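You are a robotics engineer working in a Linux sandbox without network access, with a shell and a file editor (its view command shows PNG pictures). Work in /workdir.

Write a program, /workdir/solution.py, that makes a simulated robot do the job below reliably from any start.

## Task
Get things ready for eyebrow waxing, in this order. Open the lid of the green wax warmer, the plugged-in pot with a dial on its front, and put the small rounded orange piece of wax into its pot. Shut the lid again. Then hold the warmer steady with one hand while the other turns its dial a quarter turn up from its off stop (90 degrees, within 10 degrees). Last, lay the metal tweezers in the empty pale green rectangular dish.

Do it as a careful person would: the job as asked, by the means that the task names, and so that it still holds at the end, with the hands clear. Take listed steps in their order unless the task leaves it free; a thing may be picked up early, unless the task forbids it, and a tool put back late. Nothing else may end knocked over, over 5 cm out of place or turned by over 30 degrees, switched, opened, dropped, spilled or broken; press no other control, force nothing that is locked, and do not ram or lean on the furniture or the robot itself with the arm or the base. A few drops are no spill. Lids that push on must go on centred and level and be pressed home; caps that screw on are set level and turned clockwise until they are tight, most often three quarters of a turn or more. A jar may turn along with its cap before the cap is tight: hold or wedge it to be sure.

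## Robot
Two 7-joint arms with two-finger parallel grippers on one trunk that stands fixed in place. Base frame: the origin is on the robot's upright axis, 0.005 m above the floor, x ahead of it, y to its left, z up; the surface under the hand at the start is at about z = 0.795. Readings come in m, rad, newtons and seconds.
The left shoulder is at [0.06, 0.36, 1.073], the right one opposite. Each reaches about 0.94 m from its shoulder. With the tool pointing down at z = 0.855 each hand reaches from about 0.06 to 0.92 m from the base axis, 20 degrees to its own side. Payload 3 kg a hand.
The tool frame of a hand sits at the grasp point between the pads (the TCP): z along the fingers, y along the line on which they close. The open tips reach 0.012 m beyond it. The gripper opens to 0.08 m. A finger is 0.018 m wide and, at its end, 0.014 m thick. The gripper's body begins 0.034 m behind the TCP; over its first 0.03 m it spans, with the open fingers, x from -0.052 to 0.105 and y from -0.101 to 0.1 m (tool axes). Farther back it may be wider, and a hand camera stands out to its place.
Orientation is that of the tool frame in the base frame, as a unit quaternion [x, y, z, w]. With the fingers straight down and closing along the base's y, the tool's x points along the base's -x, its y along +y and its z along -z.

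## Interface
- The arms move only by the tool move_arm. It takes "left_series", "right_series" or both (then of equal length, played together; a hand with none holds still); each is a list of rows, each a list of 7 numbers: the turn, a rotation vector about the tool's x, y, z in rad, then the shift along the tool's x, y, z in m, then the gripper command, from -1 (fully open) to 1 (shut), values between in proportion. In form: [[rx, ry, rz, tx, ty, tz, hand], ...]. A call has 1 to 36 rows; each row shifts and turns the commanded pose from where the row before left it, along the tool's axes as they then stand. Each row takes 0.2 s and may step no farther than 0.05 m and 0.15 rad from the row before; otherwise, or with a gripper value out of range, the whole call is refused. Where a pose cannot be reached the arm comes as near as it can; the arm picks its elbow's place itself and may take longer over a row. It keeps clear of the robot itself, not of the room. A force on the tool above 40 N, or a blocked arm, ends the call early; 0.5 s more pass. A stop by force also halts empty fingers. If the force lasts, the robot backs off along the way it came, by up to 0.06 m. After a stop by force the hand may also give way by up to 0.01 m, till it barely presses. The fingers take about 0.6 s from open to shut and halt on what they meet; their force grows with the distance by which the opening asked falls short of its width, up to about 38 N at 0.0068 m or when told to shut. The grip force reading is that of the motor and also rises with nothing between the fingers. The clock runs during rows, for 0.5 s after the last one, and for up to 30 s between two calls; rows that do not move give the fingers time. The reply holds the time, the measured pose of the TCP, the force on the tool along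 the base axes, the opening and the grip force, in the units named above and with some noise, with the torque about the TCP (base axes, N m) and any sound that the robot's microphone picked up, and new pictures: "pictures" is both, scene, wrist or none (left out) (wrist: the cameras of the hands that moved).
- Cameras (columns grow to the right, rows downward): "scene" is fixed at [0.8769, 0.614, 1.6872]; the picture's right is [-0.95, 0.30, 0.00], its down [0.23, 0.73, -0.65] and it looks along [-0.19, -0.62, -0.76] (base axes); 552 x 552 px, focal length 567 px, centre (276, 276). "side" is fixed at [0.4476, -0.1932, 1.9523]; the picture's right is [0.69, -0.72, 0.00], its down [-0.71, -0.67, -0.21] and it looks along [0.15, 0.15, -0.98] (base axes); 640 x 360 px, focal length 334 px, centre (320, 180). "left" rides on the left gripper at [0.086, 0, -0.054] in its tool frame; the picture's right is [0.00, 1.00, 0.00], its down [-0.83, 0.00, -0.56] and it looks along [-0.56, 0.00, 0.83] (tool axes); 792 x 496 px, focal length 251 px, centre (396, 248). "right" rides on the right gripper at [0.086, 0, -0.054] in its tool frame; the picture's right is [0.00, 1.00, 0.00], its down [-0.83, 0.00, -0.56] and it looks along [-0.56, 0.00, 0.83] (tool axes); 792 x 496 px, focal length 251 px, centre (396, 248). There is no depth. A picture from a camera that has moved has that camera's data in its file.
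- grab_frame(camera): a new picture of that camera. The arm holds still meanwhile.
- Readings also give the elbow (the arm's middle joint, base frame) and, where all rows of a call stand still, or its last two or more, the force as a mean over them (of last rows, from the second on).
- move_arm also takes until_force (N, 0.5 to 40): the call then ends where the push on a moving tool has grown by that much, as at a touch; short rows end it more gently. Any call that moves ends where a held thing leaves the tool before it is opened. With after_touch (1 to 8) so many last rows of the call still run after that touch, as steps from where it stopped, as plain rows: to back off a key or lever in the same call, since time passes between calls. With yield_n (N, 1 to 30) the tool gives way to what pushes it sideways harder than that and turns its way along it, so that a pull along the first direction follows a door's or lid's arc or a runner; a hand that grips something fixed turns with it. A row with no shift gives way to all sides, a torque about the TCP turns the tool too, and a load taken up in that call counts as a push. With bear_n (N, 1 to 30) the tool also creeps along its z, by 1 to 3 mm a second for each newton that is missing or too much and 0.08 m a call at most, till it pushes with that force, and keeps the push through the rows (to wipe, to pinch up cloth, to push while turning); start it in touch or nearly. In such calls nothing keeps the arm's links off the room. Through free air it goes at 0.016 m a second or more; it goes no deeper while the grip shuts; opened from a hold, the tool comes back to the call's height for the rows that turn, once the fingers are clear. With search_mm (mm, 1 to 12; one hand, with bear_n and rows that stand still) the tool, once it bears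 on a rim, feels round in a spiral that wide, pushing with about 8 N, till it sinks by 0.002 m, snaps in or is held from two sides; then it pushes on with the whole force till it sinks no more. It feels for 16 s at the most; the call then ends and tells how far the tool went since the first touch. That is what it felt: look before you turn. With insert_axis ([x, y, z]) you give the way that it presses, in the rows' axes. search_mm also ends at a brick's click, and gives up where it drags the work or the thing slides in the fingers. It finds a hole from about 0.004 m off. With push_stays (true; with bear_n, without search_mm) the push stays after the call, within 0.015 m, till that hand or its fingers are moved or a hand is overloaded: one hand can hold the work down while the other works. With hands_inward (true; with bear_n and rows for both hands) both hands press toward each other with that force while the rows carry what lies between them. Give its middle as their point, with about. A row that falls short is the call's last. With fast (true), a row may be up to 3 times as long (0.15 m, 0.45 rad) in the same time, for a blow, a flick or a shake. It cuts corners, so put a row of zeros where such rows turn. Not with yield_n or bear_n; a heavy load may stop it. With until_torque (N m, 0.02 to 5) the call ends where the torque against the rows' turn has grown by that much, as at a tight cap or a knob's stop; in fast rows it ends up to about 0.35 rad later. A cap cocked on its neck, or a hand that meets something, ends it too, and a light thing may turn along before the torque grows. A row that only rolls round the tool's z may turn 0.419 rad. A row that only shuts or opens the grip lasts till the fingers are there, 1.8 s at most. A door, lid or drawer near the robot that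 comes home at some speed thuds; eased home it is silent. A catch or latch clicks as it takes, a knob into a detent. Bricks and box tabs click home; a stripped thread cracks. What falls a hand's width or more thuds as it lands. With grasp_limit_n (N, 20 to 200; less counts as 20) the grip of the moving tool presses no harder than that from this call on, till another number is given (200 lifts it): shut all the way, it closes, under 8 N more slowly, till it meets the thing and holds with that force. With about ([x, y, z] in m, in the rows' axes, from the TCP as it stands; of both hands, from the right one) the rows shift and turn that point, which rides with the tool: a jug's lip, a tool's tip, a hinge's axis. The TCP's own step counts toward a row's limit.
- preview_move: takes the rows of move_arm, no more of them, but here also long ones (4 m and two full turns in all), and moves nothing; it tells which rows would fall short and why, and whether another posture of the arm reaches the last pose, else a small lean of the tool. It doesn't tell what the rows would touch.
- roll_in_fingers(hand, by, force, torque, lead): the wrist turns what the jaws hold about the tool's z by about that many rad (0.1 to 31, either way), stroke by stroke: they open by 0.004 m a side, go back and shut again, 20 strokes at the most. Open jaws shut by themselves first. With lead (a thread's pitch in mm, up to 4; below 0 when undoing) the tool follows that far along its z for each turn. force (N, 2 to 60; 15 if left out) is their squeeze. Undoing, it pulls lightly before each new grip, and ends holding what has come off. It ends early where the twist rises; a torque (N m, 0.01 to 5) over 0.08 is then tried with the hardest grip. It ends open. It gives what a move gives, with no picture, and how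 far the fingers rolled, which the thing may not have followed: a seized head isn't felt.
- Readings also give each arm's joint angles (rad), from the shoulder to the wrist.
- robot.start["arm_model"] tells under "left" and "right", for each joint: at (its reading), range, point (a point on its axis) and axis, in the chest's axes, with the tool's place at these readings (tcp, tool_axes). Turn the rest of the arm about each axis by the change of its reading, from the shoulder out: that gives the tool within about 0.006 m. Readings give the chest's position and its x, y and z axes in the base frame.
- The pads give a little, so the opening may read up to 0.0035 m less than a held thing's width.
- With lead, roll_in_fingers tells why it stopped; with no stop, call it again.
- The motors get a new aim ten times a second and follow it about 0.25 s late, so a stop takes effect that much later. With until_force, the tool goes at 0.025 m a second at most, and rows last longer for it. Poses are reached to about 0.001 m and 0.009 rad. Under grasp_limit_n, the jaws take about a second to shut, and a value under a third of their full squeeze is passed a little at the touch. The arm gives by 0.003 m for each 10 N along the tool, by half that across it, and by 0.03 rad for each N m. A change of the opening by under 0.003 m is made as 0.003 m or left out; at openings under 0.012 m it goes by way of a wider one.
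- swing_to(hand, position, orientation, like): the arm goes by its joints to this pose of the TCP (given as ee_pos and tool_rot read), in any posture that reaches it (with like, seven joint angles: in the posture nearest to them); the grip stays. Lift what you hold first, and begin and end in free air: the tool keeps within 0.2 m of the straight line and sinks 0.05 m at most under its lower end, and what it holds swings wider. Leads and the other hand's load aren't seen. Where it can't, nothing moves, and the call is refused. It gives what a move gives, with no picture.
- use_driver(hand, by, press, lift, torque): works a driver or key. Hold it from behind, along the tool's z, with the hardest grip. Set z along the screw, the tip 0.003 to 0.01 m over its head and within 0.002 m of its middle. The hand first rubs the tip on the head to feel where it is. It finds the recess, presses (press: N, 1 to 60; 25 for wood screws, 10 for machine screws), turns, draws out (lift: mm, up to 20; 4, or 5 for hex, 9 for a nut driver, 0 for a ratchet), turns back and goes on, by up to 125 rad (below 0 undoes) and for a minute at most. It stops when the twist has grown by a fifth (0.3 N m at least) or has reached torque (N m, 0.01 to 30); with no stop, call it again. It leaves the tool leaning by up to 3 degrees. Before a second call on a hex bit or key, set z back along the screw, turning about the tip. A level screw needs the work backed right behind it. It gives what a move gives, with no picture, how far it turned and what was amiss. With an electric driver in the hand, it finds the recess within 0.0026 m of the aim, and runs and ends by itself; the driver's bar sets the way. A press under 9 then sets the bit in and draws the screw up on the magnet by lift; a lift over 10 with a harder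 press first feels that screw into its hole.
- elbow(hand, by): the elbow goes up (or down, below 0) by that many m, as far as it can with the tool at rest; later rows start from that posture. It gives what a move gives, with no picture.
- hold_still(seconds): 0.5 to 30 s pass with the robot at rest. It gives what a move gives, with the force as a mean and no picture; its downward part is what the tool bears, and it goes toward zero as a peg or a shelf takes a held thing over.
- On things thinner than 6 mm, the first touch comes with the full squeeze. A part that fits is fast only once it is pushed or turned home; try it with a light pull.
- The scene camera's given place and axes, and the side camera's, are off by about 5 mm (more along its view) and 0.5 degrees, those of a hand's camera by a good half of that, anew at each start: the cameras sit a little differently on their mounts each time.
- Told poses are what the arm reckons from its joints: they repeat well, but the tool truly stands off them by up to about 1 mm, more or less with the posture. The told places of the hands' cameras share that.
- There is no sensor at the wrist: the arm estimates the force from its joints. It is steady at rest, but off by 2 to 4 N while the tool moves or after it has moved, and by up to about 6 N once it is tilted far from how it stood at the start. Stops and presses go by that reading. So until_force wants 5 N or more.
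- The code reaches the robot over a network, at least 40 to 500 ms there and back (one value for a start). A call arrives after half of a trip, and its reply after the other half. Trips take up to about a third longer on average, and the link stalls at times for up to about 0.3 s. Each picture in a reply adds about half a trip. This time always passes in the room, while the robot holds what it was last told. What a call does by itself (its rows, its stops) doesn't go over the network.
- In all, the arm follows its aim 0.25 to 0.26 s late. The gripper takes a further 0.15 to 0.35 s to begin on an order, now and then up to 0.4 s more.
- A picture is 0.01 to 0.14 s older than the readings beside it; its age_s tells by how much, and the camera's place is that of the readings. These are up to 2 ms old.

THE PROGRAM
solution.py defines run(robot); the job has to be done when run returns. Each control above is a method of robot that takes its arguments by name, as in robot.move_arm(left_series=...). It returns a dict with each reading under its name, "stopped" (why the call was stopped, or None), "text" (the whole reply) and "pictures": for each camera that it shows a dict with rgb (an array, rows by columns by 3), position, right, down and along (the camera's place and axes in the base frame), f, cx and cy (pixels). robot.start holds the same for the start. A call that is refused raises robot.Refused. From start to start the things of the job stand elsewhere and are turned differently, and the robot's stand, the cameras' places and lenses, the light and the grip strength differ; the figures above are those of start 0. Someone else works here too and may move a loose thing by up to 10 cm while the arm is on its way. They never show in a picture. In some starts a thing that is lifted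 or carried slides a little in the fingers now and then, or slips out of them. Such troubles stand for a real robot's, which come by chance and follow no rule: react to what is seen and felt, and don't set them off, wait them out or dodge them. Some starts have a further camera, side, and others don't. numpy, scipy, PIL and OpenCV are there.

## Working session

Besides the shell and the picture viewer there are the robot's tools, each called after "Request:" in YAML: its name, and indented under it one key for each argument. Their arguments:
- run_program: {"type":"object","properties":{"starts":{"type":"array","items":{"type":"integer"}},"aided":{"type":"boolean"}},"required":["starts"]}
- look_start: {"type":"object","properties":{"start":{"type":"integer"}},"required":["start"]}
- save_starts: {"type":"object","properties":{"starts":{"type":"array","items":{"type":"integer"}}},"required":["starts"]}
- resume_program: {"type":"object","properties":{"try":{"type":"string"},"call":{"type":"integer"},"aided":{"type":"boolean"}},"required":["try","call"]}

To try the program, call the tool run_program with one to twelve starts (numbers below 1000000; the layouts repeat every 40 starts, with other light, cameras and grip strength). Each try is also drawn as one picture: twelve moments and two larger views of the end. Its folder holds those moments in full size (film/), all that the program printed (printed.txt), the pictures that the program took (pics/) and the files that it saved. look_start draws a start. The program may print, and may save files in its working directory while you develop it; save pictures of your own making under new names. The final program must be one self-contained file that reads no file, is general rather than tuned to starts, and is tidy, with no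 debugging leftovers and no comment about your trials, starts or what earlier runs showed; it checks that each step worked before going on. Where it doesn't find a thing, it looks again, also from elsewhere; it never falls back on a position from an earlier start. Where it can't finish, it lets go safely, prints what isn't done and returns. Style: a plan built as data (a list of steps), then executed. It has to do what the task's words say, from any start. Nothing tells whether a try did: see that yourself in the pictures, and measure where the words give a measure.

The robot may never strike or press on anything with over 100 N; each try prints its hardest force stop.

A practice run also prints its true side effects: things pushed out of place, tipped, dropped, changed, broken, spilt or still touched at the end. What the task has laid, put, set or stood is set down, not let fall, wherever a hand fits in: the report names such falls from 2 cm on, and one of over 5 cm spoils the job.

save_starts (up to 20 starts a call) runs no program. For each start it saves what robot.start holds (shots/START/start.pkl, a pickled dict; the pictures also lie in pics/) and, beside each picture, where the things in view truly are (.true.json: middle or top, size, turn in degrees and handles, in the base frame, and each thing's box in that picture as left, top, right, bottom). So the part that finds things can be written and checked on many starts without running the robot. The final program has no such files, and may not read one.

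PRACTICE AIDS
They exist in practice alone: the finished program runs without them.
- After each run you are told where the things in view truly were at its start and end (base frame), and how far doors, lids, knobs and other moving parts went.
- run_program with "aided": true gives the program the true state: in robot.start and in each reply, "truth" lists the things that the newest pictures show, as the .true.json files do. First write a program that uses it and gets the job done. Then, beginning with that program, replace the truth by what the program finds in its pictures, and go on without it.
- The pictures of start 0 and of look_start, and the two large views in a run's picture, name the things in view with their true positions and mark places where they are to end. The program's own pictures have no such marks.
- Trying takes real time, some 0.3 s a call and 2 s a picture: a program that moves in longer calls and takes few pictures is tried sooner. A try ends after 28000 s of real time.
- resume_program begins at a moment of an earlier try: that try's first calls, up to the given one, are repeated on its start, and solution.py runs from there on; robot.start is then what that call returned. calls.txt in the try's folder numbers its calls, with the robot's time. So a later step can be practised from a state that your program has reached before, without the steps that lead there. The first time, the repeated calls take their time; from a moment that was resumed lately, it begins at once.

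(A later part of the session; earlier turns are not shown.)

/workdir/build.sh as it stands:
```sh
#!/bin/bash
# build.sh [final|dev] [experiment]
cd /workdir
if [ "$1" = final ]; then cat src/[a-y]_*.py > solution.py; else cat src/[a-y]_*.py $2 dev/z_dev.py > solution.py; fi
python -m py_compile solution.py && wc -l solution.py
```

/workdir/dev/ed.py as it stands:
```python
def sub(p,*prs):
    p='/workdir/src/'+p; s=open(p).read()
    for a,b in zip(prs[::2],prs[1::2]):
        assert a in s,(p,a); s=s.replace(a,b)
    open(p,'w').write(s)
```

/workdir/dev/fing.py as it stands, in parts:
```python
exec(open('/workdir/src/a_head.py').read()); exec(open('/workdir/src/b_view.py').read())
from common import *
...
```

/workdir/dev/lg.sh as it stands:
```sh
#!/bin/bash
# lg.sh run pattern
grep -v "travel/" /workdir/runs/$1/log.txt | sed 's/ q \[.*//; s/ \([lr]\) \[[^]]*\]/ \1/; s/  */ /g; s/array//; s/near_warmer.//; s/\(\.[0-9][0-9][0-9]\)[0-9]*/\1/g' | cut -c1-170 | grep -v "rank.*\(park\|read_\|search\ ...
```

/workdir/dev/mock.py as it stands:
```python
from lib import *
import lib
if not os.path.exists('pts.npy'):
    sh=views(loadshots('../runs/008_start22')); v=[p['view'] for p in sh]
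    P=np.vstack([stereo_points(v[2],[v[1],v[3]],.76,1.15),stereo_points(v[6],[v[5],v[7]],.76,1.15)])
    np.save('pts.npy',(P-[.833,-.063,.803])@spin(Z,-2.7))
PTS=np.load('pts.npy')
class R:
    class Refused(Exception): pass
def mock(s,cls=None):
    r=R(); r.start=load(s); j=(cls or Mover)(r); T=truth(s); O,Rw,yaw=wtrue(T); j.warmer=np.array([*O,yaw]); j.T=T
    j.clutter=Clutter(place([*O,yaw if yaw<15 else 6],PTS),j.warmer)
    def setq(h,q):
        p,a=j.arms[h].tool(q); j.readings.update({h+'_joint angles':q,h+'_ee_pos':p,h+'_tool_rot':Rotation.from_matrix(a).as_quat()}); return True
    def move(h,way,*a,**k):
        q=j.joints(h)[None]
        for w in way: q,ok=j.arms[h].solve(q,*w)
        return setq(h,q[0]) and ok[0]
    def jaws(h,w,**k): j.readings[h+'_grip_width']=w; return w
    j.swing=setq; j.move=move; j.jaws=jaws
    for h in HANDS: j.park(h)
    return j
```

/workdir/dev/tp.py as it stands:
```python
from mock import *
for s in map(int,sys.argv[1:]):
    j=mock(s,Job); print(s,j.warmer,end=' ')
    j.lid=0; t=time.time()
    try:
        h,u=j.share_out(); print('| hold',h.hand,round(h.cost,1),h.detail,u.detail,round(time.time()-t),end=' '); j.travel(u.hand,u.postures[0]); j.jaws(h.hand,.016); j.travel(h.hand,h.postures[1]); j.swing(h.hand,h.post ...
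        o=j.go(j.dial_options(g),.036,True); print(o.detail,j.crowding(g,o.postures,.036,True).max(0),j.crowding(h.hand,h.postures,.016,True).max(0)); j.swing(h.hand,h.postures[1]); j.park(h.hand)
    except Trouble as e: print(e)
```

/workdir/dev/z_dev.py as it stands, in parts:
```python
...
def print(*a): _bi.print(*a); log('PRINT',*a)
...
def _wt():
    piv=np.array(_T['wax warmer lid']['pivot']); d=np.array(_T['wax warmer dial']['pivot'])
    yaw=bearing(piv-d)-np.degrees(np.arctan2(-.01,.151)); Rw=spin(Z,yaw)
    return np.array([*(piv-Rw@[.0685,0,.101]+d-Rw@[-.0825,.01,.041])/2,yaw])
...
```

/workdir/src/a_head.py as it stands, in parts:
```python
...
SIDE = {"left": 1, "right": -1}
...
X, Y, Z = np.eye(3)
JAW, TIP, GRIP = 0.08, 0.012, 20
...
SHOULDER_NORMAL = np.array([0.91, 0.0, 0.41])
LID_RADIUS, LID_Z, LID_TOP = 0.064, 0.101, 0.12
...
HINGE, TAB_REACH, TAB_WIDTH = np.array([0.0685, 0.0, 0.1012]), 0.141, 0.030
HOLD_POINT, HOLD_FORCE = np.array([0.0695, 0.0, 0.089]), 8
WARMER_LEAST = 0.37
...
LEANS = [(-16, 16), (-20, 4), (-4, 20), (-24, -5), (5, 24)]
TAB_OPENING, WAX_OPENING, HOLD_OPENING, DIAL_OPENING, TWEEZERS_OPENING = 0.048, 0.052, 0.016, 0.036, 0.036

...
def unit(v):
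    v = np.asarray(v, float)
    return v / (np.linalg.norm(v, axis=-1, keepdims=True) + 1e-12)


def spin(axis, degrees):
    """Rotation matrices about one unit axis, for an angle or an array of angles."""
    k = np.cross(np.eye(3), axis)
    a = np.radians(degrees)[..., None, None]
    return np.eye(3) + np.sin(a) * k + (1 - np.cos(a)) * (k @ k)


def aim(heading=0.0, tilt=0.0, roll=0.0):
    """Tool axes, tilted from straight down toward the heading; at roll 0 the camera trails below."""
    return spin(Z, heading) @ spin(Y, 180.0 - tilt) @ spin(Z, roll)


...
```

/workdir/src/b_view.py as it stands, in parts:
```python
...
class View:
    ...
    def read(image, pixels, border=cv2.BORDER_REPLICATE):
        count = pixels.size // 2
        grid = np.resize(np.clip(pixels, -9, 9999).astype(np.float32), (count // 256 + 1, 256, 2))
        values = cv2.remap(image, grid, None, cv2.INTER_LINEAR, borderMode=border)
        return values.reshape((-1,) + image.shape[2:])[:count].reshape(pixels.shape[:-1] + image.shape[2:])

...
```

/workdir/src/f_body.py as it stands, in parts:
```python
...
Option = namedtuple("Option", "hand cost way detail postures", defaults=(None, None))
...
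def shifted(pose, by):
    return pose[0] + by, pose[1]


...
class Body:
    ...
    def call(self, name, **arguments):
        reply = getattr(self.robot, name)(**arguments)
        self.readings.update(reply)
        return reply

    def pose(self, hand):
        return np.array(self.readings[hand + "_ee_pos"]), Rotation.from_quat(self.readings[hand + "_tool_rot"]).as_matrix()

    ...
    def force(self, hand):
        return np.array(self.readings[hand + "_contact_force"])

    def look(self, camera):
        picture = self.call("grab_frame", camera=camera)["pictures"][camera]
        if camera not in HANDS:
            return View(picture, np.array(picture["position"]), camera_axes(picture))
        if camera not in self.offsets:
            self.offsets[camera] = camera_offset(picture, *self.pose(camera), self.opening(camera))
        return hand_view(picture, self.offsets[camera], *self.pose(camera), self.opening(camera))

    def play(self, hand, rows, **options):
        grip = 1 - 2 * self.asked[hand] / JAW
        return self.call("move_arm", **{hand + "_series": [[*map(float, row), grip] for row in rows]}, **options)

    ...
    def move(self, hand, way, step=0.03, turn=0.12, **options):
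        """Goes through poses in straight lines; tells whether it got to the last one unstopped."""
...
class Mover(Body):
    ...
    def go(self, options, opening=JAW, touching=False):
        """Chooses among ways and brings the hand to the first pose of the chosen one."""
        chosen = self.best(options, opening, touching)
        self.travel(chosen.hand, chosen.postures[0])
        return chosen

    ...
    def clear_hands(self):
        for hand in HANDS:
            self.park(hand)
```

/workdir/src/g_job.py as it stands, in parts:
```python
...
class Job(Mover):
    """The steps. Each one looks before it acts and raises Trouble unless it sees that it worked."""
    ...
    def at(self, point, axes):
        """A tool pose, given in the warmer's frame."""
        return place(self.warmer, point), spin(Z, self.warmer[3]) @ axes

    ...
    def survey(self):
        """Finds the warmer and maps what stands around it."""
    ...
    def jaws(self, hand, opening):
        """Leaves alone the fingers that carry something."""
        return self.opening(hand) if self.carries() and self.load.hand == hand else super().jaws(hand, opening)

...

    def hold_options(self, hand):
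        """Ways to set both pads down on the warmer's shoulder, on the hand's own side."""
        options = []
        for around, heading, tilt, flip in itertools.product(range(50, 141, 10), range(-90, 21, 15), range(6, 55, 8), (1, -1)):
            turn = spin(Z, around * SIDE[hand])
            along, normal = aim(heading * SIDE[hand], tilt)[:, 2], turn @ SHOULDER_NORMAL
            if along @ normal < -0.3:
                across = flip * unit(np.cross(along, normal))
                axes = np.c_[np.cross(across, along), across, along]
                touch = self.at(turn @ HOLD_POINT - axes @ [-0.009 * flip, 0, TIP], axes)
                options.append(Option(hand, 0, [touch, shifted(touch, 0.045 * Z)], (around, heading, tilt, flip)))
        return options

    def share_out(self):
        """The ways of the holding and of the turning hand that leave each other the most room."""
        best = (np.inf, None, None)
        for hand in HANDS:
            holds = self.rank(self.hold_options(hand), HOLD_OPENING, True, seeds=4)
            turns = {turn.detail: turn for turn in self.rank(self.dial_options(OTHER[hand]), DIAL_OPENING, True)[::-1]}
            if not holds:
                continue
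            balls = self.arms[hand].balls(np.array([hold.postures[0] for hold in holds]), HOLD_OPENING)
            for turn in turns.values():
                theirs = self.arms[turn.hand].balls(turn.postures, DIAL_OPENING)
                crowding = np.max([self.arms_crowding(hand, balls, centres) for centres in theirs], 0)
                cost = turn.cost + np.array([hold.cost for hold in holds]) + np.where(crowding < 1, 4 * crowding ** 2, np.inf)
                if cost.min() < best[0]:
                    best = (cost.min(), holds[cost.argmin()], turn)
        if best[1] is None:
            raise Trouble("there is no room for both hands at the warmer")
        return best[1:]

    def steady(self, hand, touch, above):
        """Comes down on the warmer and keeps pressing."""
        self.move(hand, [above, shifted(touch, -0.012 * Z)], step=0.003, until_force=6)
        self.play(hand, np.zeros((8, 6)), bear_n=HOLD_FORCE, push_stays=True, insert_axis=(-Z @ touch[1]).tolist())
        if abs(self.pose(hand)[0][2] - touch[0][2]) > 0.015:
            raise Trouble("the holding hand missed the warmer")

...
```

Request:
run_program:
  starts: [12,11,0]
  aided: true

```text
start 12: the program ran to its end; ended at 312 s after 131 calls; force stops 0; side effects: none; picture: runs/011_start12/film.png
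truly, at the start (base frame, m): wax warmer lid middle [0.806, 0.02, 0.902], turned to -0.0 degrees (shut 0.0, open 100.0); wax block middle [0.403, 0.177, 0.802], turned 119.0 degrees; wax warmer middle [0.803, 0.019, 0.842], turned -86.0 degrees; wax warmer dial middle [0.716, 0.023, 0.834], turned to 0.0 degrees (shut 0.0, open 140.0); tweezers middle [0.489, 0.092, 0.796], turned 42.0 degrees; wax dish middle [0.452, -0.049, 0.802], turned 163.0 degrees; makeup mirror head middle [0.843, -0.218, 1.025], turned to 0.0 degrees (shut 0.0, open 40.0); dabber dish middle [0.591, -0.125, 0.883], slid to -0.0 (shut 0.0, open 0.004); polish remover dabber middle [0.591, -0.125, 0.835], turned -86.0 degrees; gel pot lid middle [0.598, -0.235, 0.82], turned -86.0 degrees; gel polish pot middle [0.598, -0.235, 0.804], turned -86.0 degrees; nail gel brush middle [0.655, -0.191, 0.798], turned 9.0 degrees; first false fingernail middle [0.603, -0.303, 0.813], turned -86.0 degrees; first false fingernail middle [0.653, -0.3, 0.813], turned -86.0 degrees; second false fingernail middle [0.604, -0.319, 0.813], turned -86.0 degrees; second false fingernail middle [0.654, -0.316, 0.813], turned -86.0 degrees
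truly, at the end (base frame, m): wax warmer lid middle [0.806, 0.01, 0.902], turned to -0.0 degrees (shut 0.0, open 100.0); wax block middle [0.806, 0.008, 0.852], turned 86.0 degrees; wax warmer middle [0.803, 0.009, 0.842], turned -84.0 degrees; wax warmer dial middle [0.716, 0.011, 0.834], turned to 0.0 degrees (shut 0.0, open 140.0); tweezers middle [0.489, 0.092, 0.796], turned 42.0 degrees; wax dish middle [0.452, -0.049, 0.802], turned 163.0 degrees; spare toothbrush head middle [0.541, 0.458, 0.831], turned -86.0 degrees; hot roller middle [0.584, 0.309, 0.824], turned -86.0 degrees; fifth false fingernail middle [0.607, -0.367, 0.813], turned -86.0 degrees; fourth false fingernail middle [0.606, -0.351, 0.813], turned -86.0 degrees; hot roller middle [0.628, 0.352, 0.824], turned -86.0 degrees; pacifier middle [0.538, 0.643, 0.816], turned -86.0 degrees; third false fingernail middle [0.605, -0.335, 0.813], turned -86.0 degrees; second false fingernail middle [0.604, -0.319, 0.813], turned -86.0 degrees; first false fingernail middle [0.603, -0.303, 0.813], turned -86.0 degrees; press-on nail stand middle [0.605, -0.335, 0.802], turned -86.0 degrees
truly, parts that move: wax warmer lid turns from 0 (shut) to 100 (open) degrees: -0 at the start, -0 to 92.9 on the way, -0 at the end; wax warmer dial turns from 0 (shut) to 140 (open) degrees: 0 at the start, 0 to 0 on the way, 0 at the end; makeup mirror head turns from 0 (shut) to 40 (open) degrees: 0 at the start, 0 to 0 on the way, 0 at the end; dabber dish slides from 0 (shut) to 4 (open) mm: -0 at the start, -0 to -0 on the way, -0 at the end; mirror light button slides from 0 (shut) to 2 (open) mm: -0 at the start, -0 to -0 on the way, -0 at the end; roller set switch turns from -11 (shut) to 11 (open) degrees: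 -11 at the start, -11 to -11 on the way, -11 at the end; roller set lid turns from 0 (shut) to 92 (open) degrees: -0 at the start, -0 to -0 on the way, -0 at the end; nail care drawer slides from 0 (shut) to 425 (open) mm: 0 at the start, 0 to 0 on the way, 0 at the end
hold the warmer and turn its dial a quarter turn: the holding hand missed the warmer
hold the warmer and turn its dial a quarter turn: the holding hand missed the warmer
hold the warmer and turn its dial a quarter turn: the holding hand missed the warmer
hold the warmer and turn its dial a quarter turn: the holding hand missed the warmer
Not done: hold the warmer and turn its dial a quarter turn; lay the tweezers in the dish; take the hands away

start 11: the program ran to its end; ended at 240 s after 133 calls; force stops 0; side effects: none; picture: runs/011_start11/film.png
truly, at the start (base frame, m): wax warmer lid middle [0.885, -0.051, 0.915], turned to 11.9 degrees (shut 0.0, open 100.0); wax block middle [0.385, 0.036, 0.802], turned 151.0 degrees; wax warmer middle [0.879, -0.051, 0.842], turned -89.0 degrees; wax warmer dial middle [0.793, -0.042, 0.834], turned to 0.0 degrees (shut 0.0, open 140.0); tweezers middle [0.569, 0.087, 0.796], turned 51.0 degrees; wax dish middle [0.441, -0.386, 0.802], turned 73.0 degrees; makeup mirror head middle [0.87, -0.309, 1.025], turned to 0.0 degrees (shut 0.0, open 40.0); dabber dish middle [0.638, -0.175, 0.883], slid to -0.0 (shut 0.0, open 0.004); hand towel middle [0.745, -0.724, 1.385], its own corners [[0.872, -0.715, 1.265], [0.642, -0.691, 1.268], [0.627, -0.731, 1.27], [0.853, -0.755, 1.272]], 14% lying open
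truly, at the end (base frame, m): wax warmer lid middle [0.882, -0.048, 0.901], turned to -0.0 degrees (shut 0.0, open 100.0); wax block middle [43.655, 13.232, -99.998], turned 147.0 degrees; wax warmer middle [0.879, -0.048, 0.842], turned -90.0 degrees; wax warmer dial middle [0.793, -0.038, 0.834], turned to 89.7 degrees (shut 0.0, open 140.0); tweezers middle [0.441, -0.384, 0.8], turned -17.0 degrees; wax dish middle [0.441, -0.386, 0.802], turned 73.0 degrees; fifth false fingernail middle [0.613, -0.415, 0.812], turned -96.0 degrees; fourth false fingernail middle [0.615, -0.399, 0.812], turned -96.0 degrees; third false fingernail middle [0.617, -0.384, 0.812], turned -96.0 degrees; second false fingernail middle [0.618, -0.368, 0.812], turned -96.0 degrees; first false fingernail middle [0.62, -0.352, 0.812], turned -96.0 degrees; press-on nail stand middle [0.617, -0.384, 0.802], turned -96.0 degrees
truly, parts that move: wax warmer lid turns from 0 (shut) to 100 (open) degrees: 11.9 at the start, -0 to 85.6 on the way, -0 at the end; wax warmer dial turns from 0 (shut) to 140 (open) degrees: 0 at the start, 0 to 89.8 on the way, 89.7 at the end; makeup mirror head turns from 0 (shut) to 40 (open) degrees: 0 at the start, 0 to 0 on the way, 0 at the end; dabber dish slides from 0 (shut) to 4 (open) mm: -0 at the start, -0 to -0 on the way, -0 at the end; mirror light button slides from 0 (shut) to 2 (open) mm: -0 at the start, -0 to -0 on the way, -0 at the end; roller set switch turns from -11 (shut) to 11 (open) degrees: -11 at the start, -11 to -11 on the way, -11 at the end; roller set lid turns from 0 (shut) to 92 (open) degrees: -0 at the start, -0 to -0 on the way, -0 at the end; nail care drawer slides from 0 (shut) to 425 (open) mm: 0 at the start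, 0 to 0 on the way, 0 at the end
Done.

start 0: the program ran to its end; ended at 31 s after 36 calls; force stops 0; side effects: none; picture: runs/011_start0/film.png
truly, at the start (base frame, m): wax warmer lid middle [0.88, 0.028, 0.903], turned to -0.0 degrees (shut 0.0, open 100.0); wax block middle [0.551, 0.372, 0.804], turned -79.0 degrees; wax warmer middle [0.877, 0.028, 0.844], turned -90.0 degrees; wax warmer dial middle [0.792, 0.038, 0.836], turned to 0.0 degrees (shut 0.0, open 140.0); tweezers middle [0.484, 0.157, 0.798], turned -124.0 degrees; wax dish middle [0.484, -0.334, 0.804], turned 109.0 degrees; makeup mirror head middle [0.9, -0.212, 1.027], turned to 0.0 degrees (shut 0.0, open 40.0); dabber dish middle [0.655, -0.101, 0.885], slid to -0.0 (shut 0.0, open 0.004); gel pot lid middle [0.655, -0.211, 0.822], turned -90.0 degrees; nail polish bottle middle [0.994, -0.244, 1.362], turned -86.0 degrees; polish remover dabber middle [0.655, -0.101, 0.836], turned -90.0 degrees; first false fingernail middle [0.654, -0.279, 0.815], turned -90.0 degrees; hot roller middle [0.68, 0.253, 0.826], turned -90.0 degrees; second false fingernail middle [0.654, -0.295, 0.815], turned -90.0 degrees; nail polish bottle middle [1.0, -0.293, 1.362], turned -94.0 degrees; gel polish pot middle [0.655, -0.211, 0.806], turned -90.0 degrees
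truly, at the end (base frame, m): wax warmer lid middle [0.88, 0.028, 0.903], turned to -0.0 degrees (shut 0.0, open 100.0); wax block middle [0.551, 0.372, 0.804], turned -79.0 degrees; wax warmer middle [0.877, 0.028, 0.844], turned -90.0 degrees; wax warmer dial middle [0.792, 0.038, 0.836], turned to 0.0 degrees (shut 0.0, open 140.0); tweezers middle [0.484, 0.157, 0.798], turned -124.0 degrees; wax dish middle [0.484, -0.334, 0.804], turned 109.0 degrees; dabber dish middle [0.655, -0.101, 0.885], slid to -0.0 (shut 0.0, open 0.004)
truly, parts that move: wax warmer lid turns from 0 (shut) to 100 (open) degrees: -0 at the start, -0 to -0 on the way, -0 at the end; wax warmer dial turns from 0 (shut) to 140 (open) degrees: 0 at the start, 0 to 0 on the way, 0 at the end; makeup mirror head turns from 0 (shut) to 40 (open) degrees: 0 at the start, 0 to 0 on the way, 0 at the end; dabber dish slides from 0 (shut) to 4 (open) mm: -0 at the start, -0 to -0 on the way, -0 at the end
find the wax warmer: the wax warmer is not to be seen
find the wax warmer: the wax warmer is not to be seen
find the wax warmer: the wax warmer is not to be seen
Not done: find the wax warmer; open the warmer's lid; put the wax into the pot; shut the lid; hold the warmer and turn its dial a quarter turn; lay the tweezers in the dish; take the hands away
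```

```bash
cd /workdir && dev/lg.sh 011_start0 . | head -24; echo; dev/lg.sh 011_start12 "steady|share|PRINT|pic|lid_angle|dial_angle|find_warmer" | head -70
```

```text
1 1.4 survey/move l F [-1. 0.2 -0.1] w 0.079
2 pic 0 left survey TRUE W [ 0.88 0.027 0.795 -0.378] lid -0.0 dial 0.0
3 2.8 survey/move l F [ 0.8 1. -1.3] w 0.079
4 pic 1 left survey TRUE W [ 0.88 0.027 0.795 -0.378] lid -0.0 dial 0.0
5 4.2 survey/move l F [-0.7 -1.1 -0.1] w 0.079
6 pic 2 left survey TRUE W [ 0.88 0.027 0.795 -0.378] lid -0.0 dial 0.0
7 5.9 survey/move r F [0.6 0.1 2.1] w 0.079
8 pic 3 right survey TRUE W [ 0.88 0.027 0.795 -0.378] lid -0.0 dial 0.0
9 7.3 survey/move r F [0.9 0.3 3.4] w 0.079
10 pic 4 right survey TRUE W [ 0.88 0.027 0.795 -0.378] lid -0.0 dial 0.0
11 8.7 survey/move r F [0. 0.3 3.6] w 0.079
12 pic 5 right survey TRUE W [ 0.88 0.027 0.795 -0.378] lid -0.0 dial 0.0
 find_warmer (([ 0.759, 0.473, 0.783, -12.581]), 0.296) 1.3s
PRINT find the wax warmer: the wax warmer is not to be seen
13 11.4 survey/move l F [-1.5 -0.8 -2.9] w 0.079
14 pic 6 left survey TRUE W [ 0.88 0.027 0.795 -0.378] lid -0.0 dial 0.0
15 12.8 survey/move l F [-0.8 0.3 0.1] w 0.079
16 pic 7 left survey TRUE W [ 0.88 0.027 0.795 -0.378] lid -0.0 dial 0.0
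17 14.1 survey/move l F [-0.4 -0.5 0.3] w 0.079
18 pic 8 left survey TRUE W [ 0.88 0.027 0.795 -0.378] lid -0.0 dial 0.0
19 15.5 survey/move r F [ 0. -0.6 2.4] w 0.079
20 pic 9 right survey TRUE W [ 0.88 0.027 0.795 -0.378] lid -0.0 dial 0.0
21 16.9 survey/move r F [1.5 0.1 3.1] w 0.079
22 pic 10 right survey TRUE W [ 0.88 0.027 0.795 -0.378] lid -0.0 dial 0.0

2 pic 0 left survey TRUE W [0.806 0.019 0.793 3.789] lid -0.0 dial 0.0
4 pic 1 left survey TRUE W [0.806 0.019 0.793 3.789] lid -0.0 dial 0.0
6 pic 2 left survey TRUE W [0.806 0.019 0.793 3.789] lid -0.0 dial 0.0
8 pic 3 right survey TRUE W [0.806 0.019 0.793 3.789] lid -0.0 dial 0.0
10 pic 4 right survey TRUE W [0.806 0.019 0.793 3.789] lid -0.0 dial 0.0
12 pic 5 right survey TRUE W [0.806 0.019 0.793 3.789] lid -0.0 dial 0.0
 find_warmer (([0.807, 0.018, 0.792, 4.304]), 0.535) 1.4s
 lid_angle 1.25 0.0s
15 pic 6 right open_lid/read_lid/see_warmer TRUE W [0.806 0.019 0.793 3.789] lid -0.0 dial 0.0
 find_warmer (([0.808, 0.02 , 0.793, 4.118]), 0.599) 0.1s
 lid_angle 1.0 0.0s
19 pic 7 right open_lid/swing_lid/see_warmer TRUE W [0.806 0.019 0.793 3.789] lid -0.0 dial 0.0
 find_warmer (([0.806, 0.02 , 0.793, 4.117]), 0.613) 0.1s
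30 pic 8 right open_lid/read_lid/see_warmer TRUE W [0.809 0.02 0.793 4.548] lid 92.8 dial 0.0
 find_warmer (([0.811, 0.02 , 0.793, 4.368]), 0.623) 0.1s
 lid_angle 91.5 0.0s
33 pic 9 right load_wax/search TRUE W [0.809 0.02 0.793 4.548] lid 92.8 dial 0.0
35 pic 10 left load_wax/search TRUE W [0.809 0.02 0.793 4.548] lid 92.8 dial 0.0
38 pic 11 left load_wax/near_thing TRUE W [0.809 0.02 0.793 4.548] lid 92.8 dial 0.0
45 pic 12 left load_wax/see_warmer TRUE W [0.809 0.02 0.793 4.548] lid 92.8 dial 0.0
 find_warmer (([0.81 , 0.02 , 0.793, 5.412]), 0.545) 0.1s
52 pic 13 left load_wax/wax_in_pot/see_warmer TRUE W [0.809 0.02 0.793 4.548] lid 92.8 dial 0.0
 find_warmer (([0.809, 0.019, 0.793, 3.824]), 0.493) 0.1s
54 pic 14 left shut_lid/read_lid/see_warmer TRUE W [0.809 0.02 0.793 4.548] lid 92.8 dial 0.0
 find_warmer (([0.81 , 0.019, 0.793, 5.142]), 0.553) 0.1s
 lid_angle 92.0 0.0s
68 pic 15 left shut_lid/read_lid/see_warmer TRUE W [0.814 0.02 0.793 4.927] lid -0.0 dial 0.0
 find_warmer (([0.815, 0.02 , 0.793, 6.024]), 0.566) 0.1s
 lid_angle 0.5 0.0s
70 pic 16 left turn_dial/read_dial/see_warmer TRUE W [0.814 0.02 0.793 4.927] lid -0.0 dial 0.0
 find_warmer (([0.815, 0.02 , 0.793, 5.648]), 0.565) 0.1s
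 dial_angle -1.019 0.0s
 rank turn_dial/share_out 974 1314 left cost 0.42 (140, 15, 22, 1) crowd [0. 0. 0. 0.]
 rank turn_dial/share_out 20 42 right cost 1.45 (52, -20, 4) crowd [0.38 0.18 0. 0. ]
 rank turn_dial/share_out 974 388 right cost 0.46 (140, 15, 38, 1) crowd [0. 0. 0. 0.]
 rank turn_dial/share_out 20 96 left cost 1.03 (45, -20, 4) crowd [0. 0. 0.07 0. ]
78 162.6 turn_dial/steady/move l [28. 76.9 89.7] F [0. 4.1 5.2] w 0.015
79 165.1 turn_dial/steady l [26.4 75.8 63.6] F [1. 1.9 1.3] w 0.015
PRINT hold the warmer and turn its dial a quarter turn: the holding hand missed the warmer
86 pic 17 left turn_dial/read_dial/see_warmer TRUE W [0.813 0.017 0.793 4.168] lid -0.0 dial 0.0
 find_warmer (([0.815, 0.018, 0.793, 5.283]), 0.548) 0.1s
 dial_angle -3.089 0.0s
 rank turn_dial/share_out 974 1353 left cost 0.43 (140, 15, 22, 1) crowd [0. 0. 0. 0.]
 rank turn_dial/share_out 20 40 right cost 1.45 (52, -20, 4) crowd [0.38 0.22 0. 0. ]
 rank turn_dial/share_out 974 390 right cost 0.45 (140, 15, 38, 1) crowd [0. 0. 0. 0.]
 rank turn_dial/share_out 20 93 left cost 1.03 (45, -20, 4) crowd [0. 0. 0.07 0. ]
94 208.5 turn_dial/steady/move l [38.7 69.4 88.7] F [0.3 1.9 2.2] w 0.016
95 210.9 turn_dial/steady l [38.3 69.2 76.7] F [-0.4 0.1 5.2] w 0.016
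PRINT hold the warmer and turn its dial a quarter turn: the holding hand missed the warmer
102 pic 18 right turn_dial/read_dial/see_warmer TRUE W [0.81 0.015 0.793 4.548] lid -0.0 dial 0.0
 find_warmer (([0.811, 0.014, 0.793, 5.14 ]), 0.582) 0.1s
 dial_angle -1.121 0.0s
 rank turn_dial/share_out 974 1350 left cost 0.42 (140, -30, 14, 1) crowd [0. 0. 0. 0.]
 rank turn_dial/share_out 20 38 right cost 1.52 (52, -20, 4) crowd [0.35 0.32 0. 0. ]
 rank turn_dial/share_out 974 404 right cost 0.45 (140, 15, 38, 1) crowd [0. 0. 0. 0.]
 rank turn_dial/share_out 20 86 left cost 1.05 (45, -20, 4) crowd [0. 0. 0.07 0. ]
109 251.7 turn_dial/steady/move l [37.8 69.9 94.6] F [1.2 0. 0.3] w 0.016 STOP row 21 (left hand): the force on the tool changed by as much as 
110 254.2 turn_dial/steady l [37.1 69.9 79.8] F [1. 0.1 2.5] w 0.016
PRINT hold the warmer and turn its dial a quarter turn: the holding hand missed the warmer
117 pic 19 right turn_dial/read_dial/see_warmer TRUE W [0.806 0.011 0.793 5.673] lid -0.0 dial 0.0
 find_warmer (([0.808, 0.011, 0.793, 6.164]), 0.578) 0.2s
 dial_angle -0.531 0.0s
 rank turn_dial/share_out 974 1440 left cost 0.42 (140, -45, 14, 1) crowd [0. 0. 0. 0.]
 rank turn_dial/share_out 20 33 right cost 1.61 (45, -24, -5) crowd [0.27 0. 0.09 0. ]
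 rank turn_dial/share_out 974 385 right cost 0.45 (140, 15, 38, 1) crowd [0. 0. 0. 0.]
 rank turn_dial/share_out 20 73 left cost 1.06 (45, -20, 4) crowd [0. 0.09 0.07 0. ]
125 296.8 turn_dial/steady/move l [50.7 63.1 85.8] F [ 1.2 -0.1 1.7] w 0.016
126 299.2 turn_dial/steady l [50.9 63.3 75.5] F [1.3 0.5 6.1] w 0.016
PRINT hold the warmer and turn its dial a quarter turn: the holding hand missed the warmer
PRINT Not done: hold the warmer and turn its dial a quarter turn; lay the tweezers in the dish; take the hands away
```

```bash
cd /workdir && dev/lg.sh 011_start11 "turn_dial|dial_angle|find_warmer" | tail -48
```

```text
 find_warmer (([ 0.892, -0.052, 0.791, -0.357]), 0.402) 1.2s
 find_warmer (([ 0.884, -0.051, 0.794, 0.897]), 0.547) 0.1s
 find_warmer (([ 0.883, -0.051, 0.793, 1.247]), 0.582) 0.1s
 find_warmer (([ 0.886, -0.051, 0.793, 0.502]), 0.570) 0.1s
 find_warmer (([ 0.885, -0.052, 0.793, 0.878]), 0.597) 0.1s
 find_warmer (([ 0.885, -0.052, 0.793, 0.411]), 0.478) 0.1s
 find_warmer (([ 0.885, -0.051, 0.793, 0.555]), 0.568) 0.1s
 find_warmer (([ 0.885, -0.05 , 0.793, 0.172]), 0.542) 0.1s
70 pic 16 right turn_dial/read_dial/see_warmer TRUE W [ 0.883 -0.05 0.793 0.378] lid -0.0 dial 0.0
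 find_warmer (([ 0.883, -0.051, 0.793, 0.62 ]), 0.557) 0.1s
 dial_angle -0.059 0.0s
 rank turn_dial/share_out 974 463 left cost 0.48 (140, 0, 30, 1) crowd [0. 0. 0. 0.]
 rank turn_dial/share_out 20 26 right cost 2.64 (45, -24, -5) crowd [0.41 0.64 0.25 0. ]
 rank turn_dial/share_out 974 583 right cost 0.45 (140, 15, 30, 1) crowd [0. 0. 0. 0.]
 rank turn_dial/share_out 20 81 left cost 1.74 (60, -20, 4) crowd [0. 0.59 0. 0. ]
75 127.8 turn_dial/jaws/jaws r [-507.3 -394.2 380. ] F [1. 1.1 0.4] w 0.015
78 138.9 turn_dial/steady/move r [ 11.5 -77.7 90.6] F [-0.2 -1.4 1.3] w 0.015
79 141.1 turn_dial/steady r [ 11.4 -77.6 86.5] F [-1.2 -1.9 8. ] w 0.015
 rank turn_dial/twist_dial/go/best 20 21 left cost 2.51 (60, -20, 4) crowd [0. 0.59 0. 0.71]
81 pic 17 left turn_dial/twist_dial/see_warmer TRUE W [ 0.883 -0.049 0.793 0.378] lid -0.0 dial 0.0
 find_warmer (([ 0.884, -0.051, 0.793, 0.365]), 0.599) 0.1s
82 144.8 turn_dial/twist_dial/jaws/jaws l [-211. 35.2 112.8] F [-0.1 0.6 -4.6] oF [-0.7 -1.6 7.6] 86.2 w 0.038
 rank turn_dial/twist_dial/go/best 20 21 left cost 2.31 (60, -20, 4) crowd [0. 0.57 0. 0.72]
83 146.8 turn_dial/twist_dial/move l [-120.1 14.7 54.5] F [-1. 2.6 -3.5] oF [-0.9 -2. 7.5] 86.1 w 0.035
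84 148.8 turn_dial/twist_dial/move l [-99.6 10.3 41.8] F [-1.1 1.4 -6.2] oF [-1.3 -1.7 7. ] 86.0 w 0.035
85 150.4 turn_dial/twist_dial/jaws/jaws l [-99.7 11.2 41.4] F [-0.3 4.1 -4.8] oF [ 1.7 -1.8 7.9] 85.9 w 0.022
86 152.6 turn_dial/twist_dial/move l [-99.9 10.7 41.5] F [-1.9 3.9 -4.9] oF [ 0.5 -2.4 7.5] 85.6 w 0.022
87 153.8 turn_dial/twist_dial/jaws/jaws l [-99.7 9.6 43.2] F [-1.1 1.2 -5.8] oF [ 0.7 -2.3 7.6] 85.6 w 0.035
88 155.2 turn_dial/twist_dial/move l [-99.5 11.2 42.4] F [ 0.7 1. -6.3] oF [-2.2 -2.9 7.3] 85.4 w 0.035
89 156.6 turn_dial/twist_dial/jaws/jaws l [-99.2 11.7 42.5] F [ 0.7 1. -5.3] oF [-2. -2.9 7.1] 85.3 w 0.022
90 158.8 turn_dial/twist_dial/move l [-99.3 10.8 42.6] F [ 0.5 3.9 -3.1] oF [ 1.1 -2.6 7.1] 85.2 w 0.022
91 159.9 turn_dial/twist_dial/jaws/jaws l [-99.8 9.8 43.1] F [-1.1 2.1 -4.1] oF [ 0.6 -2.7 7. ] 85.2 w 0.035
92 161.3 turn_dial/twist_dial/move l [-99.4 10.8 42.3] F [ 0.3 1.1 -5.1] oF [-2.8 -2.9 8.3] 85.0 w 0.035
93 162.7 turn_dial/twist_dial/jaws/jaws l [-99. 11.7 42.7] F [-3.7 1.6 -5.4] oF [-1.4 -2.2 7.5] 85.0 w 0.022
94 164.9 turn_dial/twist_dial/move l [-99.2 10.7 42.9] F [-0.3 1.6 -1.9] oF [-0.6 -2.4 7.3] 84.9 w 0.022
95 166.1 turn_dial/twist_dial/jaws/jaws l [-99.9 10.6 42.1] F [-0.2 0.3 -3.7] oF [-1. -2.4 7.3] 84.9 w 0.035
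96 167.5 turn_dial/twist_dial/move l [-98.3 11. 42.9] F [-1.3 0.8 -4.6] oF [-0.9 -2.2 7.3] 84.9 w 0.035
97 169.8 turn_dial/twist_dial/jaws/jaws l [-98.8 11.4 42.4] F [ 1.1 2.3 -4.8] oF [-0.8 -2.4 7.3] 84.9 w 0.022
98 172.8 turn_dial/twist_dial/move l [-98.9 10.9 42.7] F [-0.5 2.5 -6.6] oF [-1.6 -2.6 7.3] 84.6 w 0.022 heard: click
99 174.5 turn_dial/twist_dial/jaws/jaws l [-99.2 10.9 43.2] F [-0.3 0. -4.7] oF [-2. -2.5 7.9] 84.6 w 0.035
100 176.9 turn_dial/twist_dial/move l [-209.5 35.2 112.9] F [ 1.6 0.7 -5.2] oF [-0.9 -2.4 8. ] 84.4 w 0.035
101 178.6 turn_dial/move r [ 9.1 -74.3 140.5] F [0. 0.1 0.2] w 0.015
105 187.3 turn_dial/read_dial/jaws/jaws l [-209.1 35.1 112.4] F [ 1.3 1.7 -3. ] w 0.079
108 pic 18 left turn_dial/read_dial/see_warmer TRUE W [ 0.883 -0.047 0.793 0.378] lid -0.0 dial 89.7
 find_warmer (([ 0.88 , -0.049, 0.793, -0.12 ]), 0.528) 0.1s
 dial_angle 90.860 0.0s
```

```bash
cd /workdir/dev && cat > /tmp/p.py <<'E'
from ed import sub
s=open('/workdir/src/g_job.py').read()
a=s.index('    def hold_options'); b=s.index('    def share_out')
s=s[:a]+'''    def hold_options(self, hand):
        """Ways to set the open pads down astride the warmer's shoulder, on the hand's own side."""
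        options = []
        for around, slant, tilt, roll in itertools.product(range(55, 131, 5), (-10, -5, 0, 5, 10), range(0, 81, 8), (0, 180)):
            turn = spin(Z, around * SIDE[hand])
            rise = HOLD_OPENING / 2 * np.sin(np.radians(slant)) * np.array([1, -1])
            radius = HOLD_POINT[0] - rise * SHOULDER_NORMAL[2] / SHOULDER_NORMAL[0]
            aside = HOLD_OPENING / 2 * np.cos(np.radians(slant)) * np.array([-1, 1])
            pads = np.c_[np.sqrt(radius ** 2 - aside ** 2), aside, HOLD_POINT[2] + rise]
            across = unit(pads[0] - pads[1])
            along = unit(np.cross(aim(180, tilt)[:, 0], across))
            axes = np.c_[np.cross(across, along), across, along]
            edge = [-0.009 * np.sign(axes[:, 0] @ SHOULDER_NORMAL), 0, TIP]
            touch = self.at(turn @ (pads.mean(0) - axes @ edge), turn @ axes @ spin(Z, roll))
            options.append(Option(hand, abs(slant) / 50, [touch, shifted(touch, 0.045 * Z)], (around, slant, tilt, roll)))
        return options

'''+s[b:]
open('/workdir/src/g_job.py','w').write(s)
sub('a_head.py','0.048, 0.052, 0.016,','0.048, 0.052, 0.06,')
E
cp ../src/g_job.py g_job_old1.txt; PYTHONPATH=. python /tmp/p.py; sed -i 's/\.016/HOLD_OPENING/g' tp.py
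(python tp.py 0 1 3 11 17 18 > /tmp/a.txt & python tp.py 12 32 33 35 38 6 > /tmp/b.txt; wait; cat /tmp/a.txt /tmp/b.txt)
```

```text
0 [ 0.88  0.03  0.8  -0.38] | hold left 1.9 (95, 10, 24, 180) (60, -16, 16) 5 (60, -16, 16) [0.86 0.91 0.   0.95] [0.   0.75 0.   0.  ]
1 [ 0.88 -0.06  0.8  -4.99] | hold right 2.7 (100, -10, 8, 180) (60, -20, 4) 5 (60, -20, 4) [0.04 0.39 0.   0.95] [0.83 0.5  0.   0.09]
3 [0.85 0.03 0.81 2.27] | hold left 1.0 (80, 10, 16, 180) (52, -16, 16) 5 (52, -16, 16) [0.41 0.74 0.   0.6 ] [0.   0.32 0.   0.  ]
11 [ 0.88 -0.05  0.79  0.76] | hold right 2.4 (100, -10, 8, 180) (60, -20, 4) 5 (60, -20, 4) [0.08 0.51 0.   0.95] [0.73 0.49 0.   0.1 ]
17 [ 0.86 -0.05  0.79  0.38] | hold right 1.5 (110, -5, 0, 0) (60, -24, -5) 5 (60, -24, -5) [0.   0.   0.35 0.96] [0.42 0.51 0.   0.01]
18 [0.84 0.08 0.8  5.69] | hold left 0.9 (65, 10, 0, 0) (45, -4, 20) 5 (45, -16, 16) [0.12 0.49 0.06 0.58] [0.   0.27 0.   0.37]
12 [0.81 0.02 0.79 3.79] | hold left 1.2 (55, 10, 0, 0) (52, -20, 4) 6 (52, -20, 4) [0.09 0.07 0.   0.25] [0.   0.42 0.   0.  ]
32 [ 0.86 -0.11  0.8  -5.74] | hold right 2.6 (105, 0, 0, 0) (60, -24, -5) 4 (60, -24, -5) [0.   0.1  0.35 0.73] [0.81 0.64 0.   0.  ]
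33 [ 0.85  0.14  0.8  25.1 ] | hold left 0.8 (55, 10, 0, 0) (45, -24, -5) 5 (45, -24, -5) [0.74 0.27 0.   0.49] [0.   0.19 0.   0.23]
35 [0.88 0.03 0.81 4.17] | hold left 2.2 (90, 10, 24, 180) (45, -20, 4) 4 (45, -20, 4) [0.24 0.   0.   1.  ] [0.   0.83 0.   0.  ]
38 [ 0.85 -0.12  0.81 -6.92] | hold right 3.0 (95, -5, 0, 180) (60, -20, 4) 5 (60, -20, 4) [0.07 0.4  0.   0.65] [0.73 0.71 0.   0.  ]
6 [ 0.79 -0.13  0.8  -6.11] | hold right 2.8 (60, 5, 0, 180) (52, -20, 4) 5 (52, -20, 4) [0.   0.17 0.   0.15] [0.76 0.61 0.   0.  ]
```

```bash
cd /workdir && cat > dev/e12.py <<'E'


def run(robot):
    j=Job(robot); j.survey(); j.clear_hands(); h='left'
    def vb(w,tilt,around=110):
        out=[]
        for roll in (0,180):
            turn=spin(Z,around); axes=aim(180,tilt); edge=[-0.009*np.sign(axes[:,0]@SHOULDER_NORMAL),0,TIP]
            p=np.array([np.sqrt(.0695**2-w*w/4),0,.089])
            t=j.at(turn@(p-axes@edge),turn@axes@spin(Z,roll)); out.append(Option(h,0,[shifted(t,.045*Z),t]))
        return out
    def one(w,tilt,rl,around=110):
        out=[]
        for roll in (0,180):
            turn=spin(Z,around); axes=aim(180,tilt,rl); n=SHOULDER_NORMAL@axes; edge=[-0.009*np.sign(round(n[0],3)),w/2*np.sign(n[1]),TIP]
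            t=j.at(turn@(HOLD_POINT-axes@edge),turn@axes@spin(Z,roll)); out.append(Option(h,0,[shifted(t,.045*Z),t]))
        return out
    for f,a in ((vb,(.06,0)),(vb,(.035,0)),(vb,(.016,54)),(vb,(.016,30)),(vb,(.04,30)),(one,(.08,35,90)),(one,(.08,35,45)),(vb,(.078,10))):
        try:
            j.look('scene'); j.warmer=_wt(); w0=j.warmer
            j.jaws(h,a[0]); o=j.go(f(*a),a[0],True); up,t=o.way
            j.move(h,[up]); f0=j.force(h)
            j.move(h,[shifted(t,-.006*Z)],step=.003,until_force=6); s=f'{f.__name__} {a}'
            def rep(): return f' | {1000*(j.pose(h)[0][2]-t[0][2]):.1f} {(j.force(h)-f0).round(1)}'
            s+=rep()
            j.play(h,np.zeros((8,6)),bear_n=8,push_stays=True,insert_axis=(-Z@t[1]).tolist()); s+=rep()
            for k in range(2): j.call('hold_still',seconds=8); s+=rep()
            j.move(h,[up]); j.look('scene'); print(s,'moved',(1000*(_wt()-w0)[:2]).round())
        except Trouble as e: print(a,e)
E
./build.sh dev dev/e12.py
```

```text
1284 solution.py
```

Request:
run_program:
  starts: [12]
  aided: true

```text
start 12: the program ran to its end; ended at 250 s after 86 calls; force stops 0; side effects: none; picture: runs/012_start12/film.png
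truly, at the start (base frame, m): wax warmer lid middle [0.806, 0.02, 0.902], turned to -0.0 degrees (shut 0.0, open 100.0); wax block middle [0.403, 0.177, 0.802], turned 119.0 degrees; wax warmer middle [0.803, 0.019, 0.842], turned -86.0 degrees; wax warmer dial middle [0.716, 0.023, 0.834], turned to 0.0 degrees (shut 0.0, open 140.0); tweezers middle [0.489, 0.092, 0.796], turned 42.0 degrees; wax dish middle [0.452, -0.049, 0.802], turned 163.0 degrees; makeup mirror head middle [0.843, -0.218, 1.025], turned to 0.0 degrees (shut 0.0, open 40.0); dabber dish middle [0.591, -0.125, 0.883], slid to -0.0 (shut 0.0, open 0.004); polish remover dabber middle [0.591, -0.125, 0.835], turned -86.0 degrees; gel pot lid middle [0.598, -0.235, 0.82], turned -86.0 degrees; gel polish pot middle [0.598, -0.235, 0.804], turned -86.0 degrees; nail gel brush middle [0.655, -0.191, 0.798], turned 9.0 degrees; first false fingernail middle [0.603, -0.303, 0.813], turned -86.0 degrees; first false fingernail middle [0.653, -0.3, 0.813], turned -86.0 degrees; second false fingernail middle [0.604, -0.319, 0.813], turned -86.0 degrees; second false fingernail middle [0.654, -0.316, 0.813], turned -86.0 degrees
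truly, at the end (base frame, m): wax warmer lid middle [0.812, 0.007, 0.902], turned to -0.0 degrees (shut 0.0, open 100.0); wax block middle [0.403, 0.177, 0.802], turned 119.0 degrees; wax warmer middle [0.81, 0.006, 0.842], turned -85.0 degrees; wax warmer dial middle [0.723, 0.01, 0.834], turned to 0.0 degrees (shut 0.0, open 140.0); tweezers middle [0.489, 0.092, 0.796], turned 42.0 degrees; wax dish middle [0.452, -0.049, 0.802], turned 163.0 degrees; roller set switch middle [0.714, 0.234, 0.814], turned to -11.0 degrees (shut -11.0, open 11.0); hot roller set cord middle [0.941, 0.215, 0.847]; roller set lid middle [0.786, 0.309, 0.884], turned to -0.0 degrees (shut 0.0, open 92.0); wax warmer cord middle [0.966, -0.069, 0.849]; hot roller set plug middle [0.999, 0.183, 1.014], turned -86.0 degrees; hot roller set middle [0.787, 0.309, 0.816], turned -86.0 degrees; hot roller middle [0.59, 0.229, 0.824], turned -86.0 degrees; hot roller middle [0.634, 0.272, 0.824], turned -86.0 degrees; dabber dish middle [0.591, -0.125, 0.883], slid to -0.0 (shut 0.0, open 0.004); wax warmer plug middle [1.017, -0.086, 1.014], turned -86.0 degrees
truly, parts that move: wax warmer lid turns from 0 (shut) to 100 (open) degrees: -0 at the start, -0 to -0 on the way, -0 at the end; wax warmer dial turns from 0 (shut) to 140 (open) degrees: 0 at the start, 0 to 0 on the way, 0 at the end; makeup mirror head turns from 0 (shut) to 40 (open) degrees: 0 at the start, 0 to 0 on the way, 0 at the end; dabber dish slides from 0 (shut) to 4 (open) mm: -0 at the start, -0 to -0 on the way, -0 at the end; roller set lid turns from 0 (shut) to 92 (open) degrees: -0 at the start, -0 to -0 on the way, -0 at the end; roller set switch turns from -11 (shut) to 11 (open) degrees: -11 at the start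, -11 to -11 on the way, -11 at the end
vb (0.06, 0) | -1.3 [0.7 0.6 1.3] | -5.0 [-3.1  4.1  8.2] | -22.3 [ 0.5  0.6 -0.3] | -22.3 [ 0.5  0.5 -0.1] moved [ 1. -4.]
vb (0.035, 0) | -5.0 [-0.8  0.   1.6] | -14.8 [-0.7 -0.6  0.2] | -24.9 [-2.9 -0.2  4.7] | -24.9 [-2.9 -0.2  4.6] moved [ 1. -3.]
(0.016, 54) no arm gets there with room to spare
vb (0.016, 30) | -2.6 [-2.4  2.3  0.1] | -13.8 [-2.5  4.1 -2.3] | -26.8 [-1.8  3.1  1.1] | -26.8 [-1.7  3.   1.1] moved [ 1. -1.]
vb (0.04, 30) | -4.7 [-2.2  3.4  0.6] | -29.0 [-0.9  3.   0.5] | -37.5 [-3.4  4.   8.5] | -37.5 [-3.2  3.8  8.4] moved [ 3. -2.]
one (0.08, 35, 90) | -5.4 [-0.5  0.3 -1.9] | -10.6 [-3.4  2.1  7.1] | -10.6 [-3.2  2.   7. ] | -10.6 [-3.3  1.9  6.9] moved [ 1. -1.]
one (0.08, 35, 45) | -6.9 [-0.5  1.6  1.6] | -15.5 [-0.8  2.   5.4] | -16.4 [-1.3  3.1  7. ] | -16.4 [-1.3  3.1  6.9] moved [ 0. -0.]
vb (0.078, 10) | -5.0 [0.9 1.6 1.8] | -16.5 [-1.   2.4  2.7] | -16.9 [-1.4  2.6  6.7] | -16.9 [-1.3  2.5  6.6] moved [ 0. -1.]
```

```bash
cd /workdir/dev && cat > /tmp/p.py <<'E'
from ed import sub
s=open('/workdir/src/g_job.py').read()
a=s.index('    def hold_options'); b=s.index('    def share_out')
s=s[:a]+'''    def hold_options(self, hand):
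        """The warmer is too wide for the jaws, so one pad goes on its lid and one against its side."""
        options = []
        for around, skew, lean, roll in itertools.product(range(30, 151, 15), (-24, -12, 0, 12, 24), range(-50, 51, 10), (0, 180)):
            turn, slope = spin(Z, around * SIDE[hand]), np.degrees(np.arcsin((LID_TOP - HOLD_POINT[2]) / HOLD_OPENING))
            axes = aim(180 + skew, slope, 90) @ spin(Y, lean)
            pad = [0.009 * np.sign(-axes[2, 0].round(3)), HOLD_OPENING / 2 * np.sign(-axes[2, 1]), TIP]
            touch = self.at(turn @ (HOLD_POINT - axes @ pad), turn @ axes @ spin(Z, roll))
            options.append(Option(hand, (abs(skew) + abs(lean) / 2) / 100, [touch, shifted(touch, 0.045 * Z)], (around, skew, lean, roll)))
        return options

'''+s[b:]
open('/workdir/src/g_job.py','w').write(s)
sub('a_head.py','0.048, 0.052, 0.06,','0.048, 0.052, 0.078,','np.array([0.0695, 0.0, 0.089]), 8','np.array([0.073, 0.0, 0.084]), 10')
sub('g_job.py','''        self.move(hand, [above, shifted(touch, -0.012 * Z)], step=0.003, until_force=6)
''','''        self.move(hand, [above, shifted(touch, -0.008 * Z)], step=0.003, until_force=6)
        self.jaws(hand, HOLD_OPENING - 0.009)
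''')
E
PYTHONPATH=. python /tmp/p.py
(python tp.py 0 1 3 11 17 18 > /tmp/a.txt & python tp.py 12 32 33 35 38 6 > /tmp/b.txt; wait; cat /tmp/a.txt /tmp/b.txt); cat ../runs/009*/printed.txt | head -20
```

```text
0 [ 0.88  0.03  0.8  -0.38] | hold right 1.9 (105, 12, -20, 180) (60, -24, -5) 4 (60, -24, -5) [0.07 0.1  0.35 0.18] [0.45 0.55 0.   0.  ]
1 [ 0.88 -0.06  0.8  -4.99] | hold right 1.8 (120, 24, -10, 180) (60, -24, -5) 3 (60, -24, -5) [0.   0.   0.35 0.37] [0.6  0.25 0.   0.  ]
3 [0.85 0.03 0.81 2.27] | hold right 1.8 (120, 24, -10, 180) (60, -24, -5) 4 (60, -24, -5) [0.   0.04 0.35 0.37] [0.58 0.27 0.   0.  ]
11 [ 0.88 -0.05  0.79  0.76] | hold right 2.3 (105, 12, -20, 180) (60, -24, -5) 3 (60, -24, -5) [0.   0.07 0.35 0.18] [0.52 0.65 0.   0.  ]
17 [ 0.86 -0.05  0.79  0.38] | hold right 2.0 (105, 12, -20, 180) (60, -24, -5) 4 (60, -24, -5) [0.   0.   0.35 0.18] [0.48 0.57 0.   0.  ]
18 [0.84 0.08 0.8  5.69] | hold right 1.8 (105, 12, -20, 180) (60, -24, -5) 4 (60, -24, -5) [0.07 0.   0.35 0.18] [0.45 0.51 0.   0.  ]
12 [0.81 0.02 0.79 3.79] | hold left 1.1 (30, 12, 30, 180) (52, -20, 4) 4 (52, -20, 4) [0.09 0.07 0.   0.31] [0.   0.39 0.   0.  ]
32 [ 0.86 -0.11  0.8  -5.74] | hold right 2.1 (105, 12, -20, 180) (60, -24, -5) 4 (60, -24, -5) [0.   0.1  0.35 0.18] [0.54 0.58 0.   0.  ]
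33 [ 0.85  0.14  0.8  25.1 ] | hold left 2.3 (30, 12, 20, 180) (45, -24, -5) 3 (45, -24, -5) [0.74 0.27 0.   0.55] [0.   0.86 0.   0.  ]
35 [0.88 0.03 0.81 4.17] | hold right 2.3 (105, 12, -20, 180) (60, -24, -5) 4 (60, -24, -5) [0.   0.07 0.35 0.18] [0.54 0.61 0.   0.  ]
38 [ 0.85 -0.12  0.81 -6.92] | hold right 2.0 (105, 12, -20, 180) (60, -24, -5) 4 (60, -24, -5) [0.   0.01 0.35 0.18] [0.48 0.57 0.   0.  ]
6 [ 0.79 -0.13  0.8  -6.11] | hold right 2.1 (105, 12, -20, 180) (60, -24, -5) 4 (60, -24, -5) [0.   0.09 0.35 0.18] [0.46 0.61 0.   0.  ]
```

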